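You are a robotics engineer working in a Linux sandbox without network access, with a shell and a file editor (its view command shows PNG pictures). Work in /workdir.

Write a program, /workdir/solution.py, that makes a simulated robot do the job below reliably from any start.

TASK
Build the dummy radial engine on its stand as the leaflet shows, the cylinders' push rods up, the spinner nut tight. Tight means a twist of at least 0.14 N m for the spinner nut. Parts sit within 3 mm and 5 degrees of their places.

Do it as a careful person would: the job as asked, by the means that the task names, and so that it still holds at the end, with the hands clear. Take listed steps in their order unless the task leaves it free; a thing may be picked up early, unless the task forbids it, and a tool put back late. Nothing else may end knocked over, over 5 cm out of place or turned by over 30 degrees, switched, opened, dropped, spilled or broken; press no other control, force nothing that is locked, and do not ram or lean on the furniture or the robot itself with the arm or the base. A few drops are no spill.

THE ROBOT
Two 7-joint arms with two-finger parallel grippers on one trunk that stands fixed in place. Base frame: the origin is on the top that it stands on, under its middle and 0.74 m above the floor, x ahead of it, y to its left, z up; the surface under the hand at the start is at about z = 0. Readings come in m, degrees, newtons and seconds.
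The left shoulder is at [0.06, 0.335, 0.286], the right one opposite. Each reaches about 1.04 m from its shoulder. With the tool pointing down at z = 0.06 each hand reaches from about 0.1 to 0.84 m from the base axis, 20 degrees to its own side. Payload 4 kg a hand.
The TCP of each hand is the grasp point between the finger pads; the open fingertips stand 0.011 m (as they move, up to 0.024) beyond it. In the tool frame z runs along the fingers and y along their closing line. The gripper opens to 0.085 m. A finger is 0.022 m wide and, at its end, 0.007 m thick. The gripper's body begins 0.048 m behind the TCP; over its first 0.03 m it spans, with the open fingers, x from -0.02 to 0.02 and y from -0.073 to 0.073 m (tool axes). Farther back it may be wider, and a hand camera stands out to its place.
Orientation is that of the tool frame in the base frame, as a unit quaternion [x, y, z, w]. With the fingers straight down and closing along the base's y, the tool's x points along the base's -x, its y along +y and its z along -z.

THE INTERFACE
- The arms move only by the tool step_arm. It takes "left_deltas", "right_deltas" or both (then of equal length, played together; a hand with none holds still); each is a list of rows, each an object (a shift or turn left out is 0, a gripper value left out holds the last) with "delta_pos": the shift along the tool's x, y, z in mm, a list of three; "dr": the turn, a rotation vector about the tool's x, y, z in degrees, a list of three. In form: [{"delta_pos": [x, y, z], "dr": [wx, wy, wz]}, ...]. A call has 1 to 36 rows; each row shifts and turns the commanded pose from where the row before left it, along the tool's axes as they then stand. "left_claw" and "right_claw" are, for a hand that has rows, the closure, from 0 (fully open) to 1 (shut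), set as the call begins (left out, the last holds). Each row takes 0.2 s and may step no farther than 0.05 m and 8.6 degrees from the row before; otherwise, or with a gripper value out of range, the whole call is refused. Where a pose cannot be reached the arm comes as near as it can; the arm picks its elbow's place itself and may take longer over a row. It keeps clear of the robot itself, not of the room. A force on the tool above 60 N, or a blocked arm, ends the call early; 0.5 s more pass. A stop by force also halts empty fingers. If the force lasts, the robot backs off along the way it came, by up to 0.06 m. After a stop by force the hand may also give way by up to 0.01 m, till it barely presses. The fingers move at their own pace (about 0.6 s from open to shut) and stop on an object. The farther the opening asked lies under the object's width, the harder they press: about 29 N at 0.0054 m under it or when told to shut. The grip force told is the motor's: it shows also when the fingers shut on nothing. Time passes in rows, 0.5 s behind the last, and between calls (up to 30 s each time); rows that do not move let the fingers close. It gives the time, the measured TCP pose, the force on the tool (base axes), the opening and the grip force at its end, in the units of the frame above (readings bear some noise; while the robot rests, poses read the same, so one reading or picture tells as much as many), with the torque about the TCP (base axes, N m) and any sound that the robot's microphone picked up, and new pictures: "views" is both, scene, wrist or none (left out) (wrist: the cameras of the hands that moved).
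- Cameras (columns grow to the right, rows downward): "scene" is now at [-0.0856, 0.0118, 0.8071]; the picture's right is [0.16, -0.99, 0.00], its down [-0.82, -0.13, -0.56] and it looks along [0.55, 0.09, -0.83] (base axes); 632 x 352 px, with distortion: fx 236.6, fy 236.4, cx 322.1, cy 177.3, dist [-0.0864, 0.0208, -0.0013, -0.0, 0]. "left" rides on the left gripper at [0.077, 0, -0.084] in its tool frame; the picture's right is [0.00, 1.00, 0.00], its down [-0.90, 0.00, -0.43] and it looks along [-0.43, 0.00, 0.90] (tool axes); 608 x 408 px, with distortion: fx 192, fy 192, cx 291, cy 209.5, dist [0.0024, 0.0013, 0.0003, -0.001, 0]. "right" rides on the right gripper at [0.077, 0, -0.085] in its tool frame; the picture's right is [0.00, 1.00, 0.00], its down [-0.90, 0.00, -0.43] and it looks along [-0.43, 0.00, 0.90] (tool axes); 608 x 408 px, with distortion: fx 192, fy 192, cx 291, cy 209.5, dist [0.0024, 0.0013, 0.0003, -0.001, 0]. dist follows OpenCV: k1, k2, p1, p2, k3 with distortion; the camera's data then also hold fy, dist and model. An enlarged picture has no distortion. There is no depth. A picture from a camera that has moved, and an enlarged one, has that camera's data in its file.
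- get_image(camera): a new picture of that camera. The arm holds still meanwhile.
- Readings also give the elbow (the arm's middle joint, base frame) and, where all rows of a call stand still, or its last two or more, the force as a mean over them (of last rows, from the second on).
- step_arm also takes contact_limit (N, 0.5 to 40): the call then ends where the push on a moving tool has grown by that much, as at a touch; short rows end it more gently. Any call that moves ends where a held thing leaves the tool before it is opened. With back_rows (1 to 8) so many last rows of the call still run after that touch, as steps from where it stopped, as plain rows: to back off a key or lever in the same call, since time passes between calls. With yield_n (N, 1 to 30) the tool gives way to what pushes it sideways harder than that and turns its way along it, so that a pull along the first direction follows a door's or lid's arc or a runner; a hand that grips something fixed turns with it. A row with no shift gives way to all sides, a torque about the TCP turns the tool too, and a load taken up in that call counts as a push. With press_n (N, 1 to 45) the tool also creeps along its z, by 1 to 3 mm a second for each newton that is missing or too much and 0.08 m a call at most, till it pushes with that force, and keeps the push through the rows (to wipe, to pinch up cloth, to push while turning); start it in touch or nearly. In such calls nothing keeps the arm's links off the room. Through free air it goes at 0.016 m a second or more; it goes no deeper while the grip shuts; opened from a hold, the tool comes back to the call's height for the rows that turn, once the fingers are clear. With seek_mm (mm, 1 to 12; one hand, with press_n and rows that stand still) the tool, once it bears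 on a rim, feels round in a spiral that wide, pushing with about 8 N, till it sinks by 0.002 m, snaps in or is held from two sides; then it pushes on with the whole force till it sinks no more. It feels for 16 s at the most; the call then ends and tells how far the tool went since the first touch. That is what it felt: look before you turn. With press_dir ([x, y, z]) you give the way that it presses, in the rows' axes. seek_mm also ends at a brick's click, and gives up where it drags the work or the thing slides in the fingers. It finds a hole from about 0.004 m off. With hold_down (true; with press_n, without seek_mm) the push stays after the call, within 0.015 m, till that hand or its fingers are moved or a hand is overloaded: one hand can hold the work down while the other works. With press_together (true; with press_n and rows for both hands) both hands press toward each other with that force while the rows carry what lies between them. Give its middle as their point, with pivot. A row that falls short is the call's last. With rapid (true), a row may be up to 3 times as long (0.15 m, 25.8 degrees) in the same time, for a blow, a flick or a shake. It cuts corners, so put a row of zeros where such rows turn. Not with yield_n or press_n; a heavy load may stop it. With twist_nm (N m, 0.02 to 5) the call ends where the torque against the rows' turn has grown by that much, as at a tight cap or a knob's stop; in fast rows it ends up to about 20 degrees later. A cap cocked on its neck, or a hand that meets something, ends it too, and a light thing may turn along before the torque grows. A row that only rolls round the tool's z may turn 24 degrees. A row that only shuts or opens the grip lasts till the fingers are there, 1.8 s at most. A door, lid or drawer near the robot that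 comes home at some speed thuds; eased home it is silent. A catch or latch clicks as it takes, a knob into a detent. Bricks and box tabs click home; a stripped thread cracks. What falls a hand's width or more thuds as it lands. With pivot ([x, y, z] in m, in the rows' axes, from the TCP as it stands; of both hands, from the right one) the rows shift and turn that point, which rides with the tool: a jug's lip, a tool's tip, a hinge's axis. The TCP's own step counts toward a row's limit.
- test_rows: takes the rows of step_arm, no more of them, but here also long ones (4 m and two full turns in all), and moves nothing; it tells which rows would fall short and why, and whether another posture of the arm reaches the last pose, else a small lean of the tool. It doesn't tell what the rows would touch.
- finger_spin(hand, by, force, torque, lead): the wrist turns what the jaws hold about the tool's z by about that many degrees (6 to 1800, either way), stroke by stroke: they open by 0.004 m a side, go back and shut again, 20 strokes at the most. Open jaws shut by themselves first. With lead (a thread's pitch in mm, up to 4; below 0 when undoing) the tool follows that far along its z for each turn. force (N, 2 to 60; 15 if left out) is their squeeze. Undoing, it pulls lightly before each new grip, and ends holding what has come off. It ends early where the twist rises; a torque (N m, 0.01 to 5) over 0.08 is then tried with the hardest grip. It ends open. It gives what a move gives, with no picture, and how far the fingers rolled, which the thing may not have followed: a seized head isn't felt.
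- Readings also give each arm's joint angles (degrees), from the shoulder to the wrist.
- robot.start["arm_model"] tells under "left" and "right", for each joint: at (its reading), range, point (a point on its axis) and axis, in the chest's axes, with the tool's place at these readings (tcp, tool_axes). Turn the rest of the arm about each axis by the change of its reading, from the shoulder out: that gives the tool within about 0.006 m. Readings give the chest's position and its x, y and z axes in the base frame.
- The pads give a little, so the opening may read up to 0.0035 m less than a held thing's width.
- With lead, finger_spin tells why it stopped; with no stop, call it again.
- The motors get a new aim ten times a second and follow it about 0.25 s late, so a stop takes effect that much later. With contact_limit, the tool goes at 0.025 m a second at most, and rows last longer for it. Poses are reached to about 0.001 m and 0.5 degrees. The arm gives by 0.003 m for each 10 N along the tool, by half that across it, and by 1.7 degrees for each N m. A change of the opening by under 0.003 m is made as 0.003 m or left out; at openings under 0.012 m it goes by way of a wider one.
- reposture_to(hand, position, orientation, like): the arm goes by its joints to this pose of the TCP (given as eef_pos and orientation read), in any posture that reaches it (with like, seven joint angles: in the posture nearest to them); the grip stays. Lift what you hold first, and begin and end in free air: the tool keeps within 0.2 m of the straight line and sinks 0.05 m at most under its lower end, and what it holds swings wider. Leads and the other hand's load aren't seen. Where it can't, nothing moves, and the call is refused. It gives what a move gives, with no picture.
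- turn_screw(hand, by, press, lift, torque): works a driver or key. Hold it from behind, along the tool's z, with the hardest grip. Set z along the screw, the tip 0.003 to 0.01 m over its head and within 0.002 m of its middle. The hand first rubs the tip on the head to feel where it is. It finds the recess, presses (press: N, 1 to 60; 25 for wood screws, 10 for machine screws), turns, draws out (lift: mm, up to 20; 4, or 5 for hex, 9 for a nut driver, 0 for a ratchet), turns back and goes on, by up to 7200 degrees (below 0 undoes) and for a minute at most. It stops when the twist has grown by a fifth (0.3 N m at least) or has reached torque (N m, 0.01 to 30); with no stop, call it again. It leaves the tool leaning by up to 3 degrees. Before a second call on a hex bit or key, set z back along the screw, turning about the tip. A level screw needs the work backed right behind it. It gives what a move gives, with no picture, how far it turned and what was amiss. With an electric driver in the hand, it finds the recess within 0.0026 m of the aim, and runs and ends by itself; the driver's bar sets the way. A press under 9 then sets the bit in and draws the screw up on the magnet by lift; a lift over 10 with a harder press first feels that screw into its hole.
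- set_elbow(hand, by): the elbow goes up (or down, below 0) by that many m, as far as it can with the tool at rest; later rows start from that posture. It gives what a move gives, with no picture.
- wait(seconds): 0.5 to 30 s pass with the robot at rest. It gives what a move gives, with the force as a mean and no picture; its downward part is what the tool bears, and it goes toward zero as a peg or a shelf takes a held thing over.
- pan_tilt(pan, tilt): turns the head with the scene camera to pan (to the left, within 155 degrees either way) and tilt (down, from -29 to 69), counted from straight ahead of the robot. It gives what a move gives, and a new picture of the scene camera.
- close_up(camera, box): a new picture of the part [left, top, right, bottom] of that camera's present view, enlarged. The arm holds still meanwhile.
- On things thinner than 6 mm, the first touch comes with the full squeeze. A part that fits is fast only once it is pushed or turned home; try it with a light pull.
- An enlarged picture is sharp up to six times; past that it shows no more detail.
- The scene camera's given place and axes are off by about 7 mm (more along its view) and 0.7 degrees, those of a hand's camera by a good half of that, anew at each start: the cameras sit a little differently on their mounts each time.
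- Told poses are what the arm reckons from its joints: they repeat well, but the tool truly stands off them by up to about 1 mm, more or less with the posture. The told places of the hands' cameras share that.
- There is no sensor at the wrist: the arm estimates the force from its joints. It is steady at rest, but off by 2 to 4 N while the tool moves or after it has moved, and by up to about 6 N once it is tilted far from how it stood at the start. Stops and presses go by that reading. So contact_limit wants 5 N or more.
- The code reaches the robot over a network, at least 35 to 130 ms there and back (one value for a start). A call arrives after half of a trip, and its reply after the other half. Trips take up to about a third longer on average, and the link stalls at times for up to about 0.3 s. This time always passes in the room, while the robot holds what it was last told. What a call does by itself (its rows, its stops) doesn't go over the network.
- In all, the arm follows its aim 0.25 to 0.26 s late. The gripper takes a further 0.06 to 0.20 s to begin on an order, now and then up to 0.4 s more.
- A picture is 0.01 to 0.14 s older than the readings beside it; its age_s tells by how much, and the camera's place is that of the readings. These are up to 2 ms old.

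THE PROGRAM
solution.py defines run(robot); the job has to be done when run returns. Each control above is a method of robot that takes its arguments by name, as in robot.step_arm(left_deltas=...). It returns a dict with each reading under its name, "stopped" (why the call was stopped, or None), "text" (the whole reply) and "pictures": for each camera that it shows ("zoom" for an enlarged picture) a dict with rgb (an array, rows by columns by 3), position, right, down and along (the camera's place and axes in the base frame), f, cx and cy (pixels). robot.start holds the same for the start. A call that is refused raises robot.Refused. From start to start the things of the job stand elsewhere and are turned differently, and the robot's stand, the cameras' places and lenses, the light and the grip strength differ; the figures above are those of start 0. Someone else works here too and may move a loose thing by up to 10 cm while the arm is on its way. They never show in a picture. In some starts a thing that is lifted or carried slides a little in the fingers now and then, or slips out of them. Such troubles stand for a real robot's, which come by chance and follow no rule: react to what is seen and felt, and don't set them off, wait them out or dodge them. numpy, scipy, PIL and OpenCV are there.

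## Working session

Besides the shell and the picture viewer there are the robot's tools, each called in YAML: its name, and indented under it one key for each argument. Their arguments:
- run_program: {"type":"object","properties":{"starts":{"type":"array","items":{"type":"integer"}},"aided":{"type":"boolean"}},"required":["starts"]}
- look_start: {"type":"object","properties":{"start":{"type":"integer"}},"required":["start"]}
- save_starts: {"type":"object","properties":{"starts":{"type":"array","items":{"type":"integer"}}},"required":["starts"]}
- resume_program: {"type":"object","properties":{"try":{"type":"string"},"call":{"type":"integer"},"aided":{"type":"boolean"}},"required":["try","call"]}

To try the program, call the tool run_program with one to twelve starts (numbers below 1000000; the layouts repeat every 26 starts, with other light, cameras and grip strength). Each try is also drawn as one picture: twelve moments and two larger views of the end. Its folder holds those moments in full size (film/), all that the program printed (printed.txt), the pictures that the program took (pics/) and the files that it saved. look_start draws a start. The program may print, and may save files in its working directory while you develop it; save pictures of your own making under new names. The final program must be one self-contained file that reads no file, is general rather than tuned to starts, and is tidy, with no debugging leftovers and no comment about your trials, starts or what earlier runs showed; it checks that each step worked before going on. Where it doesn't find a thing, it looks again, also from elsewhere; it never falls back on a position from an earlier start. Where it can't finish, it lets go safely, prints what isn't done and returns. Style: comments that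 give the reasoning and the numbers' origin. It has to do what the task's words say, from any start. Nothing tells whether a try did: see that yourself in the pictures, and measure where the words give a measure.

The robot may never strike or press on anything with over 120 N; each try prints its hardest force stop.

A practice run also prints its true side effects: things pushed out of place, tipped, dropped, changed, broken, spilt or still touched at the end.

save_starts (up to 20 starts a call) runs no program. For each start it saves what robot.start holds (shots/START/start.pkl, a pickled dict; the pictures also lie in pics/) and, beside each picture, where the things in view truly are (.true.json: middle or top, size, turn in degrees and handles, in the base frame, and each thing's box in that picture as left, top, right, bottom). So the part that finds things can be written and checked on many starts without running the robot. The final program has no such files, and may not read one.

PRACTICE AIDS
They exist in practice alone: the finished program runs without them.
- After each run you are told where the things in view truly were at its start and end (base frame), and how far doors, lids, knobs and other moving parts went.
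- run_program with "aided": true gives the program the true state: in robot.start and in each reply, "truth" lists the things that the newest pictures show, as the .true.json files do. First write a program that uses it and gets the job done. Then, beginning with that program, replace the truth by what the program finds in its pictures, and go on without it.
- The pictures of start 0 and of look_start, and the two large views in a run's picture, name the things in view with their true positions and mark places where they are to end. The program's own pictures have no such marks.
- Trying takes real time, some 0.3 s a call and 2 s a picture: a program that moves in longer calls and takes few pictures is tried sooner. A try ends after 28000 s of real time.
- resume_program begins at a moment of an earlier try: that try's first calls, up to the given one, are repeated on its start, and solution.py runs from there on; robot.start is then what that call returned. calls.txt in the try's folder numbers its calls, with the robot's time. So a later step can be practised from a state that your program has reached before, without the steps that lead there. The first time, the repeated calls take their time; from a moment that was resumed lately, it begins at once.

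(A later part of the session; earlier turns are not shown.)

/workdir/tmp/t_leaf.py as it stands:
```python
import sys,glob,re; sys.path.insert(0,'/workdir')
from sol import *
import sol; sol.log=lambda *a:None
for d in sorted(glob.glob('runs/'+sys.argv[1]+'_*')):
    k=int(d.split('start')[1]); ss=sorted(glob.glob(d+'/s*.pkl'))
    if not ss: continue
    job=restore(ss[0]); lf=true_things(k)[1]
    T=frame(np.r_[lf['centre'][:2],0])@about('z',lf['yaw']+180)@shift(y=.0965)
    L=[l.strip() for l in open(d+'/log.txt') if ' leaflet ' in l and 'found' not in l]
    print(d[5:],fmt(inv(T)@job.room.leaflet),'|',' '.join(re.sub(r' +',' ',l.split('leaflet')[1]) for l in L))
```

run_program:
  starts: [253,257,238,235,242,247,239,243,254,259,248,240]
  aided: true

```text
start 253: the program ran to its end; ended at 930 s after 453 calls; force stops 0; side effects: none; picture: runs/035_start253/film.png
truly, at the start (base frame, m): finned cylinder middle [0.355, -0.282, 0.015], turned -17.0 degrees; finned cylinder middle [0.155, -0.265, 0.015], turned -141.0 degrees; finned cylinder middle [0.071, -0.101, 0.015], turned -156.0 degrees; finned cylinder middle [0.24, -0.083, 0.015], turned 162.0 degrees; finned cylinder middle [0.243, -0.162, 0.015], turned 111.0 degrees; finned cylinder middle [0.259, -0.382, 0.015], turned 94.0 degrees; finned cylinder middle [0.15, -0.183, 0.015], turned 106.0 degrees; crankcase cover middle [0.844, -0.33, 0.015], turned -172.0 degrees; ignition ring middle [0.794, -0.095, 0.005], turned -177.0 degrees; drive hub middle [0.744, -0.363, 0.006], turned 96.0 degrees; wooden propeller middle [0.467, -0.356, 0.006], turned -179.0 degrees; propeller washer middle [0.645, -0.395, 0.016], turned -34.0 degrees; spinner nut middle [0.672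, -0.128, 0.013], turned 22.0 degrees; leaflet middle [0.445, 0.085, 0.133], turned 9.0 degrees
truly, at the end (base frame, m): finned cylinder middle [0.506, -0.22, 0.059], turned -13.0 degrees; finned cylinder middle [0.424, -0.259, 0.059], turned -116.0 degrees; finned cylinder middle [0.475, -0.259, 0.059], turned -64.0 degrees; finned cylinder middle [0.404, -0.17, 0.059], turned 141.0 degrees; finned cylinder middle [0.45, -0.149, 0.059], turned 90.0 degrees; finned cylinder middle [0.393, -0.22, 0.059], turned -167.0 degrees; finned cylinder middle [0.496, -0.171, 0.059], turned 39.0 degrees; crankcase cover middle [0.45, -0.207, 0.083], turned -172.0 degrees; ignition ring middle [0.45, -0.207, 0.087], turned -177.0 degrees; drive hub middle [0.45, -0.207, 0.104], turned 97.0 degrees; wooden propeller middle [0.45, -0.207, 0.116], turned 179.0 degrees; propeller washer middle [0.45, -0.207, 0.124], turned -30.0 degrees; spinner nut middle [0.45, -0.207, 0.143], turned -105.0 degrees
Setback: the spinner nut slipped out.
The engine is built and its nut is tight.

start 257: the program ran to its end; ended at 817 s after 394 calls; force stops 0; side effects: none; picture: runs/035_start257/film.png
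truly, at the start (base frame, m): finned cylinder middle [0.677, -0.006, 0.015], turned -113.0 degrees; finned cylinder middle [0.7, 0.079, 0.015], turned -175.0 degrees; finned cylinder middle [0.663, 0.2, 0.015], turned 31.0 degrees; finned cylinder middle [0.755, 0.182, 0.015], turned -36.0 degrees; finned cylinder middle [0.724, 0.342, 0.015], turned -50.0 degrees; finned cylinder middle [0.611, 0.091, 0.015], turned 150.0 degrees; finned cylinder middle [0.522, 0.209, 0.015], turned 109.0 degrees; crankcase cover middle [0.215, 0.071, 0.015], turned -170.0 degrees; ignition ring middle [-0.054, 0.3, 0.005], turned -49.0 degrees; drive hub middle [0.407, 0.047, 0.006], turned 95.0 degrees; wooden propeller middle [0.434, 0.331, 0.006], turned 169.0 degrees; propeller washer middle [0.253, 0.285, 0.016], turned 153.0 degrees; spinner nut middle [0.269, 0.158, 0.013], turned 108.0 degrees; leaflet middle [0.378, -0.13, 0.133], turned 178.0 degrees; washer peg middle [0.253, 0.285, 0.011], turned 153.0 degrees
truly, at the end (base frame, m): finned cylinder middle [0.354, 0.121, 0.059], turned -141.0 degrees; finned cylinder middle [0.425, 0.21, 0.059], turned 64.0 degrees; finned cylinder middle [0.457, 0.17, 0.059], turned 13.0 degrees; finned cylinder middle [0.446, 0.12, 0.059], turned -38.0 degrees; finned cylinder middle [0.4, 0.098, 0.059], turned -90.0 degrees; finned cylinder middle [0.343, 0.17, 0.059], turned 167.0 degrees; finned cylinder middle [0.375, 0.21, 0.059], turned 116.0 degrees; crankcase cover middle [0.4, 0.157, 0.083], turned -171.0 degrees; ignition ring middle [0.399, 0.157, 0.087], turned -48.0 degrees; drive hub middle [0.4, 0.157, 0.104], turned 96.0 degrees; wooden propeller middle [0.4, 0.157, 0.116], turned -179.0 degrees; propeller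 washer middle [0.4, 0.157, 0.124], turned 143.0 degrees; spinner nut middle [0.4, 0.157, 0.143], turned 87.0 degrees
The engine is built and its nut is tight.

start 238: the program ran to its end; ended at 935 s after 409 calls; force stops 0; side effects: none; picture: runs/035_start238/film.png
truly, at the start (base frame, m): finned cylinder middle [0.533, 0.276, 0.015], turned -97.0 degrees; finned cylinder middle [0.674, 0.285, 0.015], turned 154.0 degrees; finned cylinder middle [0.549, 0.076, 0.015], turned -123.0 degrees; finned cylinder middle [0.762, 0.098, 0.015], turned 97.0 degrees; finned cylinder middle [0.78, 0.249, 0.015], turned 30.0 degrees; finned cylinder middle [0.596, 0.31, 0.015], turned -64.0 degrees; finned cylinder middle [0.64, 0.085, 0.015], turned 10.0 degrees; crankcase cover middle [0.172, 0.132, 0.015], turned 40.0 degrees; ignition ring middle [0.069, 0.228, 0.005], turned -107.0 degrees; drive hub middle [0.02, 0.127, 0.006], turned 132.0 degrees; wooden propeller middle [0.359, 0.269, 0.006], turned 166.0 degrees; propeller washer middle [0.198, 0.321, 0.016], turned -159.0 degrees; spinner nut middle [0.289, 0.18, 0.013], turned 144.0 degrees; leaflet middle [0.4, -0.113, 0.133], turned 179.0 degrees; washer peg middle [0.198, 0.321, 0.011], turned -159.0 degrees
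truly, at the end (base frame, m): finned cylinder middle [0.4, 0.098, 0.059], turned -90.0 degrees; finned cylinder middle [0.343, 0.17, 0.059], turned 167.0 degrees; finned cylinder middle [0.355, 0.121, 0.059], turned -141.0 degrees; finned cylinder middle [0.426, 0.21, 0.059], turned 64.0 degrees; finned cylinder middle [0.375, 0.21, 0.059], turned 116.0 degrees; finned cylinder middle [0.446, 0.121, 0.059], turned -39.0 degrees; finned cylinder middle [0.457, 0.17, 0.059], turned 13.0 degrees; crankcase cover middle [0.4, 0.157, 0.083], turned 41.0 degrees; ignition ring middle [0.399, 0.157, 0.087], turned -106.0 degrees; drive hub middle [0.4, 0.157, 0.104], turned 114.0 degrees; wooden propeller middle [0.4, 0.157, 0.116], turned -179.0 degrees; propeller washer middle [0.4, 0.157, 0.124], turned -160.0 degrees; spinner nut middle [0.4, 0.157, 0.143], turned 78.0 degrees
Setback: the cylinder slipped out.
The engine is built and its nut is tight.

start 235: the program ran to its end; ended at 811 s after 380 calls; force stops 0; side effects: none; picture: runs/035_start235/film.png
truly, at the start (base frame, m): finned cylinder middle [0.883, 0.304, 0.015], turned 37.0 degrees; finned cylinder middle [0.575, 0.292, 0.015], turned -74.0 degrees; finned cylinder middle [0.698, 0.323, 0.015], turned -54.0 degrees; finned cylinder middle [0.77, 0.402, 0.015], turned 164.0 degrees; finned cylinder middle [0.577, 0.134, 0.015], turned -45.0 degrees; finned cylinder middle [0.68, 0.118, 0.015], turned -22.0 degrees; finned cylinder middle [0.822, 0.203, 0.015], turned -54.0 degrees; crankcase cover middle [0.281, 0.233, 0.015], turned -178.0 degrees; ignition ring middle [0.306, 0.113, 0.005], turned -147.0 degrees; drive hub middle [0.117, 0.148, 0.006], turned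 49.0 degrees; wooden propeller middle [0.373, 0.386, 0.006], turned 16.0 degrees; propeller washer middle [0.183, 0.305, 0.016], turned 171.0 degrees; spinner nut middle [0.614, 0.405, 0.013], turned -148.0 degrees; leaflet middle [0.474, -0.072, 0.133], turned -173.0 degrees; washer peg middle [0.183, 0.305, 0.011], turned 171.0 degrees
truly, at the end (base frame, m): finned cylinder middle [0.424, 0.26, 0.059], turned 116.0 degrees; finned cylinder middle [0.475, 0.26, 0.059], turned 64.0 degrees; finned cylinder middle [0.496, 0.171, 0.059], turned -38.0 degrees; finned cylinder middle [0.393, 0.22, 0.059], turned 167.0 degrees; finned cylinder middle [0.45, 0.149, 0.059], turned -90.0 degrees; finned cylinder middle [0.507, 0.22, 0.059], turned 13.0 degrees; finned cylinder middle [0.405, 0.171, 0.059], turned -141.0 degrees; crankcase cover middle [0.45, 0.207, 0.083], turned -179.0 degrees; ignition ring middle [0.45, 0.207, 0.087], turned -147.0 degrees; drive hub middle [0.45, 0.207, 0.104], turned 39.0 degrees; wooden propeller middle [0.45, 0.207, 0.116], turned 1.0 degrees; propeller washer middle [0.45, 0.207, 0.124], turned 173.0 degrees; spinner nut middle [0.45, 0.207, 0.143], turned 92.0 degrees
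Setback: the fingers missed the cylinder.
The engine is built and its nut is tight.

start 242: the program ran to its end; ended at 759 s after 369 calls; force stops 0; side effects: none; picture: runs/035_start242/film.png
truly, at the start (base frame, m): finned cylinder middle [0.712, 0.342, 0.015], turned 36.0 degrees; finned cylinder middle [0.543, 0.25, 0.015], turned 19.0 degrees; finned cylinder middle [0.741, 0.199, 0.015], turned -169.0 degrees; finned cylinder middle [0.636, 0.245, 0.015], turned -155.0 degrees; finned cylinder middle [0.509, 0.08, 0.015], turned -169.0 degrees; finned cylinder middle [0.636, 0.136, 0.015], turned -87.0 degrees; finned cylinder middle [0.539, 0.148, 0.015], turned 96.0 degrees; crankcase cover middle [0.147, 0.159, 0.015], turned 11.0 degrees; ignition ring middle [-0.038, 0.285, 0.005], turned -165.0 degrees; drive hub middle [0.247, 0.036, 0.006], turned -34.0 degrees; wooden propeller middle [0.371, 0.311, 0.006], turned -5.0 degrees; propeller washer middle [0.171, 0.337, 0.016], turned -164.0 degrees; spinner nut middle [0.286, 0.13, 0.013], turned -172.0 degrees; leaflet middle [0.523, -0.114, 0.133], turned 171.0 degrees
truly, at the end (base frame, m): finned cylinder middle [0.425, 0.209, 0.059], turned 64.0 degrees; finned cylinder middle [0.457, 0.169, 0.059], turned 12.0 degrees; finned cylinder middle [0.354, 0.12, 0.059], turned -141.0 degrees; finned cylinder middle [0.4, 0.098, 0.059], turned -90.0 degrees; finned cylinder middle [0.343, 0.17, 0.059], turned 167.0 degrees; finned cylinder middle [0.446, 0.12, 0.059], turned -39.0 degrees; finned cylinder middle [0.375, 0.209, 0.059], turned 116.0 degrees; crankcase cover middle [0.4, 0.157, 0.083], turned 11.0 degrees; ignition ring middle [0.4, 0.157,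 0.087], turned -165.0 degrees; drive hub middle [0.4, 0.157, 0.104], turned -37.0 degrees; wooden propeller middle [0.4, 0.157, 0.116], turned 1.0 degrees; propeller washer middle [0.4, 0.157, 0.124], turned -157.0 degrees; spinner nut middle [0.4, 0.157, 0.143], turned 105.0 degrees
The engine is built and its nut is tight.

start 247: the program ran to its end; ended at 925 s after 468 calls; force stops 0; side effects: none; picture: runs/035_start247/film.png
truly, at the start (base frame, m): finned cylinder middle [0.39, -0.32, 0.015], turned -7.0 degrees; finned cylinder middle [0.193, -0.113, 0.015], turned -163.0 degrees; finned cylinder middle [0.158, -0.362, 0.015], turned -120.0 degrees; finned cylinder middle [0.042, -0.185, 0.015], turned -73.0 degrees; finned cylinder middle [0.338, -0.394, 0.015], turned -170.0 degrees; finned cylinder middle [0.323, -0.223, 0.015], turned 77.0 degrees; finned cylinder middle [0.124, -0.245, 0.015], turned -116.0 degrees; crankcase cover middle [0.658, -0.162, 0.015], turned -149.0 degrees; ignition ring middle [0.898, -0.38, 0.005], turned -106.0 degrees; drive hub middle [0.246, -0.282, 0.006], turned 110.0 degrees; wooden propeller middle [0.644, -0.393, 0.006], turned -2.0 degrees; propeller washer middle [0.615, -0.322, 0.016], turned -10.0 degrees; spinner nut middle [0.796, -0.121, 0.013], turned 153.0 degrees; leaflet middle [0.533, 0.075, 0.133], turned -18.0 degrees; washer peg middle [0.615, -0.322, 0.011], turned -10.0 degrees
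truly, at the end (base frame, m): finned cylinder middle [0.506, -0.22, 0.059], turned -13.0 degrees; finned cylinder middle [0.393, -0.22, 0.059], turned -167.0 degrees; finned cylinder middle [0.495, -0.171, 0.059], turned 39.0 degrees; finned cylinder middle [0.475, -0.259, 0.059], turned -64.0 degrees; finned cylinder middle [0.404, -0.171, 0.059], turned 142.0 degrees; finned cylinder middle [0.45, -0.149, 0.059], turned 90.0 degrees; finned cylinder middle [0.424, -0.26, 0.059], turned -116.0 degrees; crankcase cover middle [0.45, -0.207, 0.083], turned -148.0 degrees; ignition ring middle [0.451, -0.208, 0.087], turned -94.0 degrees; drive hub middle [0.45, -0.207, 0.104], turned 111.0 degrees; wooden propeller middle [0.45, -0.207, 0.116], turned 1.0 degrees; propeller washer middle [0.45, -0.207, 0.124], turned -11.0 degrees; spinner nut middle [0.45, -0.207, 0.143], turned -46.0 degrees
Setback: the fingers missed the ignition ring.
Setback: the ignition ring slipped out.
The engine is built and its nut is tight.

start 239: the program ran to its end; ended at 932 s after 409 calls; force stops 0; side effects: none; picture: runs/035_start239/film.png
truly, at the start (base frame, m): finned cylinder middle [0.477, 0.3, 0.015], turned 9.0 degrees; finned cylinder middle [0.546, 0.244, 0.015], turned -77.0 degrees; finned cylinder middle [0.7, 0.173, 0.015], turned 70.0 degrees; finned cylinder middle [0.609, 0.192, 0.015], turned 81.0 degrees; finned cylinder middle [0.724, 0.064, 0.015], turned 180.0 degrees; finned cylinder middle [0.812, 0.151, 0.015], turned -143.0 degrees; finned cylinder middle [0.561, 0.086, 0.015], turned 10.0 degrees; crankcase cover middle [0.169, 0.04, 0.015], turned 92.0 degrees; ignition ring middle [-0.034, 0.154, 0.005], turned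 -58.0 degrees; drive hub middle [0.497, 0.089, 0.006], turned -104.0 degrees; wooden propeller middle [0.27, 0.174, 0.006], turned 96.0 degrees; propeller washer middle [0.162, 0.359, 0.016], turned 171.0 degrees; spinner nut middle [0.195, 0.125, 0.013], turned -103.0 degrees; leaflet middle [0.453, -0.122, 0.133], turned 164.0 degrees
truly, at the end (base frame, m): finned cylinder middle [0.457, 0.17, 0.059], turned 13.0 degrees; finned cylinder middle [0.4, 0.098, 0.059], turned -90.0 degrees; finned cylinder middle [0.374, 0.21, 0.059], turned 116.0 degrees; finned cylinder middle [0.426, 0.21, 0.059], turned 64.0 degrees; finned cylinder middle [0.343, 0.17, 0.059], turned 167.0 degrees; finned cylinder middle [0.355, 0.121, 0.059], turned -142.0 degrees; finned cylinder middle [0.445, 0.12, 0.059], turned -39.0 degrees; crankcase cover middle [0.4, 0.157, 0.083], turned 91.0 degrees; ignition ring middle [0.399, 0.157, 0.087], turned -59.0 degrees; drive hub middle [0.4, 0.157, 0.104], turned -99.0 degrees; wooden propeller middle [0.4, 0.157, 0.116], turned 180.0 degrees; propeller washer middle [0.4, 0.157, 0.124], turned 173.0 degrees; spinner nut middle [0.4, 0.157, 0.143], turned -73.0 degrees
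The engine is built and its nut is tight.

start 243: the program ran to its end; ended at 899 s after 410 calls; force stops 0; side effects: none; picture: runs/035_start243/film.png
truly, at the start (base frame, m): finned cylinder middle [0.571, 0.159, 0.015], turned -112.0 degrees; finned cylinder middle [0.674, 0.265, 0.015], turned 118.0 degrees; finned cylinder middle [0.681, 0.035, 0.015], turned -159.0 degrees; finned cylinder middle [0.7, 0.177, 0.015], turned -144.0 degrees; finned cylinder middle [0.578, 0.339, 0.015], turned 157.0 degrees; finned cylinder middle [0.501, 0.105, 0.015], turned -114.0 degrees; finned cylinder middle [0.408, 0.173, 0.015], turned -97.0 degrees; crankcase cover middle [0.071, 0.142, 0.015], turned -175.0 degrees; ignition ring middle [-0.049, 0.321, 0.005], turned 49.0 degrees; drive hub middle [0.217, 0.056, 0.006], turned -124.0 degrees; wooden propeller middle [0.236, 0.295, 0.006], turned 159.0 degrees; propeller washer middle [0.075, 0.249, 0.016], turned -180.0 degrees; spinner nut middle [0.152, 0.138, 0.013], turned -9.0 degrees; leaflet middle [0.37, -0.126, 0.133], turned -177.0 degrees
truly, at the end (base frame, m): finned cylinder middle [0.357, 0.17, 0.059], turned 13.0 degrees; finned cylinder middle [0.274, 0.21, 0.059], turned 116.0 degrees; finned cylinder middle [0.254, 0.12, 0.059], turned -141.0 degrees; finned cylinder middle [0.3, 0.098, 0.059], turned -90.0 degrees; finned cylinder middle [0.243, 0.17, 0.059], turned 167.0 degrees; finned cylinder middle [0.325, 0.21, 0.059], turned 64.0 degrees; finned cylinder middle [0.345, 0.12, 0.059], turned -39.0 degrees; crankcase cover middle [0.3, 0.157, 0.083], turned -178.0 degrees; ignition ring middle [0.3, 0.158, 0.087], turned 77.0 degrees; drive hub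 middle [0.3, 0.157, 0.104], turned -126.0 degrees; wooden propeller middle [0.3, 0.157, 0.116], turned 180.0 degrees; propeller washer middle [0.3, 0.157, 0.124], turned 180.0 degrees; spinner nut middle [0.3, 0.157, 0.143], turned 108.0 degrees
The engine is built and its nut is tight.

start 254: the program ran to its end; ended at 861 s after 400 calls; force stops 0; side effects: none; picture: runs/035_start254/film.png
truly, at the start (base frame, m): finned cylinder middle [0.21, -0.041, 0.015], turned 153.0 degrees; finned cylinder middle [-0.027, -0.197, 0.015], turned -94.0 degrees; finned cylinder middle [0.255, -0.174, 0.015], turned 91.0 degrees; finned cylinder middle [0.103, -0.166, 0.015], turned -178.0 degrees; finned cylinder middle [0.255, -0.318, 0.015], turned 158.0 degrees; finned cylinder middle [0.367, -0.297, 0.015], turned -30.0 degrees; finned cylinder middle [0.179, -0.247, 0.015], turned 112.0 degrees; crankcase cover middle [0.584, -0.101, 0.015], turned -8.0 degrees; ignition ring middle [0.785, -0.233, 0.005], turned -127.0 degrees; drive hub middle [0.586, -0.176, 0.006], turned 65.0 degrees; wooden propeller middle [0.438, -0.365, 0.006], turned 0.0 degrees; propeller washer middle [0.677, -0.261, 0.016], turned -25.0 degrees; spinner nut middle [0.713, -0.085, 0.013], turned -46.0 degrees; leaflet middle [0.499, 0.109, 0.133], turned -14.0 degrees; washer peg middle [0.677, -0.261, 0.011], turned -25.0 degrees
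truly, at the end (base frame, m): finned cylinder middle [0.354, -0.12, 0.059], turned 142.0 degrees; finned cylinder middle [0.446, -0.121, 0.059], turned 38.0 degrees; finned cylinder middle [0.4, -0.099, 0.059], turned 90.0 degrees; finned cylinder middle [0.375, -0.21, 0.059], turned -115.0 degrees; finned cylinder middle [0.343, -0.17, 0.059], turned -168.0 degrees; finned cylinder middle [0.457, -0.17, 0.059], turned -13.0 degrees; finned cylinder middle [0.425, -0.209, 0.059], turned -64.0 degrees; crankcase cover middle [0.4, -0.158, 0.083], turned -9.0 degrees; ignition ring middle [0.4, -0.157, 0.087], turned -127.0 degrees; drive hub middle [0.4, -0.157, 0.104], turned 51.0 degrees; wooden propeller middle [0.4, -0.158, 0.116], turned 0.0 degrees; propeller washer middle [0.4, -0.157, 0.124], turned -22.0 degrees; spinner nut middle [0.4, -0.157, 0.143], turned -103.0 degrees
The engine is built and its nut is tight.

start 259: the program ran to its end; ended at 1063 s after 512 calls; force stops 0; side effects: none; picture: runs/035_start259/film.png
truly, at the start (base frame, m): finned cylinder middle [0.671, 0.39, 0.015], turned 34.0 degrees; finned cylinder middle [0.833, 0.377, 0.015], turned -17.0 degrees; finned cylinder middle [0.527, 0.37, 0.015], turned -48.0 degrees; finned cylinder middle [0.622, 0.147, 0.015], turned -31.0 degrees; finned cylinder middle [0.324, 0.243, 0.015], turned 152.0 degrees; finned cylinder middle [0.705, 0.209, 0.015], turned 174.0 degrees; finned cylinder middle [0.89, 0.158, 0.015], turned -120.0 degrees; crankcase cover middle [0.32, 0.14, 0.015], turned 164.0 degrees; ignition ring middle [0.112, 0.222, 0.005], turned -128.0 degrees; drive hub middle [0.513, 0.103, 0.006], turned -4.0 degrees; wooden propeller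 middle [0.367, 0.33, 0.006], turned 166.0 degrees; propeller washer middle [0.226, 0.19, 0.016], turned -174.0 degrees; spinner nut middle [0.211, 0.366, 0.013], turned -151.0 degrees; leaflet middle [0.395, -0.067, 0.133], turned 169.0 degrees
truly, at the end (base frame, m): finned cylinder middle [0.475, 0.259, 0.059], turned 64.0 degrees; finned cylinder middle [0.45, 0.149, 0.059], turned -90.0 degrees; finned cylinder middle [0.495, 0.171, 0.059], turned -39.0 degrees; finned cylinder middle [0.506, 0.22, 0.059], turned 13.0 degrees; finned cylinder middle [0.394, 0.22, 0.059], turned 167.0 degrees; finned cylinder middle [0.405, 0.171, 0.059], turned -141.0 degrees; finned cylinder middle [0.425, 0.26, 0.059], turned 115.0 degrees; crankcase cover middle [0.45, 0.207, 0.083], turned 164.0 degrees; ignition ring middle [0.45, 0.208, 0.087], turned -129.0 degrees; drive hub middle [0.45, 0.207, 0.104], turned 8.0 degrees; wooden propeller middle [0.45, 0.207, 0.116], turned -179.0 degrees; propeller washer middle [0.45, 0.207, 0.124], turned -172.0 degrees; spinner nut middle [0.45, 0.207, 0.143], turned 49.0 degrees
Setback: the fingers missed the drive hub.
Setback: the spinner nut slipped out.
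The engine is built and its nut is tight.

start 248: the program ran to its end; ended at 930 s after 413 calls; force stops 0; side effects: none; picture: runs/035_start248/film.png
truly, at the start (base frame, m): finned cylinder middle [0.665, 0.181, 0.015], turned 166.0 degrees; finned cylinder middle [0.681, 0.358, 0.015], turned 24.0 degrees; finned cylinder middle [0.548, 0.221, 0.015], turned 133.0 degrees; finned cylinder middle [0.48, 0.306, 0.015], turned 81.0 degrees; finned cylinder middle [0.573, 0.115, 0.015], turned -122.0 degrees; finned cylinder middle [0.716, -0.078, 0.015], turned 130.0 degrees; finned cylinder middle [0.793, 0.287, 0.015], turned 101.0 degrees; crankcase cover middle [0.043, 0.179, 0.015], turned -172.0 degrees; ignition ring middle [0.19, 0.216, 0.005], turned 103.0 degrees; drive hub middle [0.547, 0.32, 0.006], turned 126.0 degrees; wooden propeller middle [0.332, 0.333, 0.006], turned -12.0 degrees; propeller washer middle [0.151, 0.138, 0.016], turned 159.0 degrees; spinner nut middle [0.289, 0.156, 0.013], turned -66.0 degrees; leaflet middle [0.389, -0.122, 0.133], turned 174.0 degrees; washer peg middle [0.151, 0.138, 0.011], turned 159.0 degrees
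truly, at the end (base frame, m): finned cylinder middle [0.343, 0.171, 0.059], turned 167.0 degrees; finned cylinder middle [0.457, 0.17, 0.059], turned 13.0 degrees; finned cylinder middle [0.375, 0.21, 0.059], turned 116.0 degrees; finned cylinder middle [0.425, 0.21, 0.059], turned 64.0 degrees; finned cylinder middle [0.354, 0.121, 0.059], turned -141.0 degrees; finned cylinder middle [0.4, 0.099, 0.059], turned -90.0 degrees; finned cylinder middle [0.446, 0.121, 0.059], turned -39.0 degrees; crankcase cover middle [0.4, 0.157, 0.083], turned -174.0 degrees; ignition ring middle [0.399, 0.157, 0.087], turned 103.0 degrees; drive hub middle [0.4, 0.157, 0.104], turned 126.0 degrees; wooden propeller middle [0.4, 0.157, 0.116], turned 1.0 degrees; propeller washer middle [0.4, 0.157, 0.124], turned 158.0 degrees; spinner nut middle [0.4, 0.157, 0.143], turned -45.0 degrees
Setback: the fingers missed the spinner nut.
Setback: the fingers missed the spinner nut.
The engine is built and its nut is tight.

start 240: the program ran to its end; ended at 800 s after 400 calls; force stops 0; side effects: none; picture: runs/035_start240/film.png
truly, at the start (base frame, m): finned cylinder middle [0.596, 0.264, 0.015], turned -47.0 degrees; finned cylinder middle [0.785, 0.066, 0.015], turned -3.0 degrees; finned cylinder middle [0.396, 0.351, 0.015], turned -151.0 degrees; finned cylinder middle [0.534, 0.096, 0.015], turned 94.0 degrees; finned cylinder middle [0.808, 0.248, 0.015], turned 81.0 degrees; finned cylinder middle [0.613, 0.178, 0.015], turned 126.0 degrees; finned cylinder middle [0.731, 0.264, 0.015], turned 42.0 degrees; crankcase cover middle [0.297, 0.291, 0.015], turned 72.0 degrees; ignition ring middle [0.328, 0.116, 0.005], turned 19.0 degrees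; drive hub middle [0.296, 0.209, 0.006], turned 81.0 degrees; wooden propeller middle [0.622, 0.349, 0.006], turned -167.0 degrees; propeller washer middle [0.158, 0.314, 0.016], turned -157.0 degrees; spinner nut middle [0.146, 0.141, 0.013], turned -126.0 degrees; leaflet middle [0.43, -0.07, 0.133], turned 179.0 degrees
truly, at the end (base frame, m): finned cylinder middle [0.496, 0.17, 0.059], turned -39.0 degrees; finned cylinder middle [0.45, 0.149, 0.059], turned -91.0 degrees; finned cylinder middle [0.405, 0.171, 0.059], turned -142.0 degrees; finned cylinder middle [0.476, 0.259, 0.059], turned 63.0 degrees; finned cylinder middle [0.393, 0.22, 0.059], turned 167.0 degrees; finned cylinder middle [0.425, 0.26, 0.059], turned 115.0 degrees; finned cylinder middle [0.507, 0.219, 0.059], turned 12.0 degrees; crankcase cover middle [0.45, 0.207, 0.083], turned 72.0 degrees; ignition ring middle [0.451, 0.206, 0.087], turned 16.0 degrees; drive hub middle [0.45, 0.207, 0.104], turned 82.0 degrees; wooden propeller middle [0.45, 0.207, 0.116], turned 180.0 degrees; propeller washer middle [0.45, 0.207, 0.124], turned -116.0 degrees; spinner nut middle [0.45, 0.207, 0.143], turned 139.0 degrees
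The engine is built and its nut is tight.
```

```bash
cd /workdir; cp -r src tmp/src_035; wc -l tmp/s3.txt; grep -c " ok " tmp/s3.txt; grep -v " ok " tmp/s3.txt | sed -E 's/\| .*(.{330})$/| ...\1/' | cut -c1-520; echo; grep " ok " tmp/s3.txt | grep -v "odd=0" | cut -c1-40; grep -o "<[^>]*>" tmp/s3.txt | sort | uniq -c | sort -rn | head -20; grep -o ENGINE tmp/s3.txt | wc -l; python tmp/t_leaf.py '035' | sed -E 's/ +/ /g' | cut -c1-150
```

```text
110 tmp/s3.txt
107
57 L5 FAIL the cylinder could not be fitted [([0.414, 0.294], (1.0), 3), ([0.546, 0.244], (1.0), -77), ([0.812, 0.151], (1.0), -143), ([0.744, 0.062], (0.0), 7)] odd=15 n=27 t=210 cpu=5 | ...as stopped: out of reach.> <left arm was stopped: out of reach.> <left arm was stopped: out of reach.> <left arm was stopped: out of reach.> <left arm was stopped: out of reach.> <left arm was stopped: out of reach.> <left arm was stopped: out of reach.> <left arm was stopped: out of reach.> <left arm was stopped: out of reach.
105 L1 FAIL no washer can be found and reached [([0.33, 0.236], (1.0), 85)] odd=0 n=19 t=400 cpu=9 | cyli+0 cyli+0 cyli+0 [moved cyli [0.66 0.21]] cyli+0 cyli+0 cyli+0 cyli+15 [moved cyli [0.74 0.15]] cyli+0 cyli+30F@0.64,0.22 cyli+0 cove+15 igni+0 driv+15 prop+0 wash+30 [slip up=1.0 [0.33 0.24]] <washer slipped out.>
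111 L7 FAIL no propeller can be found and reached [([0.312, 0.234], (1.0), -102)] odd=0 n=14 t=402 cpu=11 | cyli+0 cyli+0F@0.46,0.34 [moved cyli [0.39 0.33]] propDRAG [moved prop [0.31 0.23]] cyli+0 cyli+0 cyli+0 cyli+0 cyli+0 cyli+0 cove+15 igni+45 driv+15

116 L12 ok odd=1 n=26 t=657 cpu=15 | dri
     20 <cylinder slipped out.>
     15 <left arm was stopped: out of reach.>
      5 <washer slipped out.>
      4 <spinner nut slipped out.>
      3 <propeller slipped out.>
      3 <cover slipped out.>
      1 <fingers missed cylinder.>
      1 <drive hub slipped out.>
12
035_start235 [[-0.84 -1.83 -0. ] [0. 0. 0.3]] | 1.42 1.58 [[-10.43 -1.93 0. ] [0. 0. 2.]] 1.75 [[ 0.25 -6.26 0. ] [ 0. 0. -0.7]]
035_start238 [[-2.46 1.96 0. ] [0. 0. 0.8]] | 1.51 1.66 [[13.8 10.21 0. ] [ 0. 0. -0.]] 1.69 [[ 1.8 -0. 0. ] [ 0. 0. -0.7]]
035_start239 [[-1.18 1.23 -0. ] [0. 0. 0.2]] | 1.47 1.49 [[-10.28 0.45 0. ] [ 0. 0. -2.]] 1.67 [[-1.79 -5.17 0. ] [0. 0. 0.7]]
035_start240 [[2.69 0.07 0. ] [ 0. 0. -1.3]] | 1.52 1.54 [[1.69 1.83 0. ] [ 0. 0. -0.]] 1.66 [[ 0. -0. 0.] [0. 0. 0.7]]
035_start242 [[0.25 0.32 0. ] [0. 0. 0.]] | 1.56 1.69 [[-9.95 -1.48 0. ] [0. 0. 0.]] 1.73 [[1.77 0.29 0. ] [0. 0. 0.]]
035_start243 [[-0.63 0.16 -0. ] [0. 0. 0.7]] | 1.63 1.66 [[ 1.71 -1.91 0. ] [0. 0. 0.]] 1.64 [[-2.19 -0.11 0. ] [0. 0. 0.7]]
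035_start247 [[-0.08 -1.27 -0. ] [0. 0. 0.7]] | 1.54 1.53 [[ 2.15 13.39 0. ] [0. 0. 0.]] 1.62 [[-2.59 1.86 0. ] [0. 0. 0.7]]
035_start248 [[-1.2 -0.8 -0. ] [0. 0. 0.6]] | 1.66 1.52 [[-13.57 10.08 0. ] [0. 0. 2.]] 1.7 [[ 1.75 -3.88 0. ] [ 0. 0. -1.4]]
035_start253 [[ 1.87 0.45 -0. ] [ 0. 0. -0.7]] | 1.61 1.59 [[12. -0. 0.] [ 0. 0. -0.]] 1.71 [[1.47 2.02 0. ] [ 0. 0. -0.7]]
035_start254 [[-0.19 -1.49 -0. ] [0. 0. 0.3]] | 1.45 1.67 [[ 1.28 -2.15 0. ] [0. 0. 2.]] 1.7 [[ 1.71 -0.5 0. ] [ 0. 0. -0.7]]
035_start257 [[ 1.23 -1.1 -0. ] [ 0. 0. -0.6]] | 1.58 1.55 [[ 1.84 10.33 0. ] [ 0. 0. -2.]] 1.66 [[-2.38 -6.12 0. ] [0. 0. 1.4]]
035_start259 [[-2.67 5.37 -0. ] [0. 0. 1.6]] | 1.67 1.55 [[-9.87 10.63 0. ] [0. 0. 4.]] 1.6 [[ 4.25 -1.77 0. ] [ 0. 0. -1.4]]
```

```bash
cd /workdir && cat build.sh && wc -l src/*.py && tail -5 tmp/s3.txt; ps aux | grep t_sim | head
```

```text
#!/bin/bash
# usage: build.sh            -> dev build (logs)
#        build.sh hook.py    -> dev build + hook
#        build.sh final      -> final
cat src/*.py dev_common.py > sol.py
if [ "$1" = final ]; then cat src/*.py | grep -v '# DEV$' > solution.py; else cat src/*.py dev_common.py $1 > solution.py; fi
   108 src/a_head.py
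   249 src/b_shapes.py
   233 src/c_view.py
   355 src/d_arm.py
   109 src/e_cell.py
   272 src/f_survey.py
   257 src/g_plan.py
   417 src/h_job.py
  2000 total
133 L3 ok odd=0 n=20 t=615 cpu=9 | driv+0F@0.63,0.15 propDRAG cyli+0 cyli+0 cyli+0 cyli+0 cyli+0 [moved cyli [0.66 0.03]] cyli+0 cyli-15 cyli-30 cove+15 igni+30 driv+0 prop+0 wash+15 spin-30F@0.60,0.21 spin+0 [moved spin [0.6  0.12]] spin+0
134 L4 ok odd=0 n=21 t=683 cpu=21 | spin(H)+30FLd@0.61,0.20 propDRAG cyli+0 cyli+0 cyli+0 [moved cyli [0.5  0.29]] cyli+0 cyli+0 [moved cyli [0.73 0.35]] cyli+0 cyli+15 cyli-15 cyli+15 cove+15 igni+45 driv+30 prop+0 wash+30 spin+0FL@0.60,0.19 spin+60F@0.60,0.21 spin+0
135 L5 ok odd=0 n=21 t=665 cpu=12 | driv+0F@0.66,0.27 prop(H)DRAG cyli+0 [moved cyli [0.47 0.24]] cyli+0 cyli+0 cyli+0 cyli+0 cyli-15 cyli-15 cyli+60Fd@0.54,0.24 cyli+0 cove+0 igni+15 driv+0 [moved driv [0.68 0.21]] driv+0 prop+15 wash+45 spin-30F@0.60,0.12 spin+0
136 L6 ok odd=0 n=20 t=644 cpu=14 | cyli+0 cyli+0 cyli+0 cyli+0 [moved cyli [0.58 0.13]] cyli+0 cyli+15 [moved cyli [0.72 0.05]] cyli+0 cyli+15 cyli+15F@0.66,0.21 cyli+0 cove+15 igni+0 driv+0 prop+0 wash+45 spin+15FL@0.26,0.13 spin+45F@0.63,0.24 spin+0
137 L7 ok odd=0 n=24 t=706 cpu=13 | cyli+0 cyli+0F@0.46,0.34 [moved cyli [0.36 0.27]] propDRAG cyli+0 cyli+0 cyli(H)+15Fd@0.54,0.23 cyli+0 cyli+0 cyli+0 cyli+0 cove+15 igni+45 driv+15 prop+0 [moved prop [0.19 0.12]] prop+15 [slip up=1.0 [0.19 0.09]] <propeller slipped out.> prop+0 wash+15 spin+0FL@0.58,0.23 spin+60F@0.57,0.24 spin+0
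agent    10163  0.0  0.0   4320  2700 ?        S    11:07   0:00 grep t_sim
```

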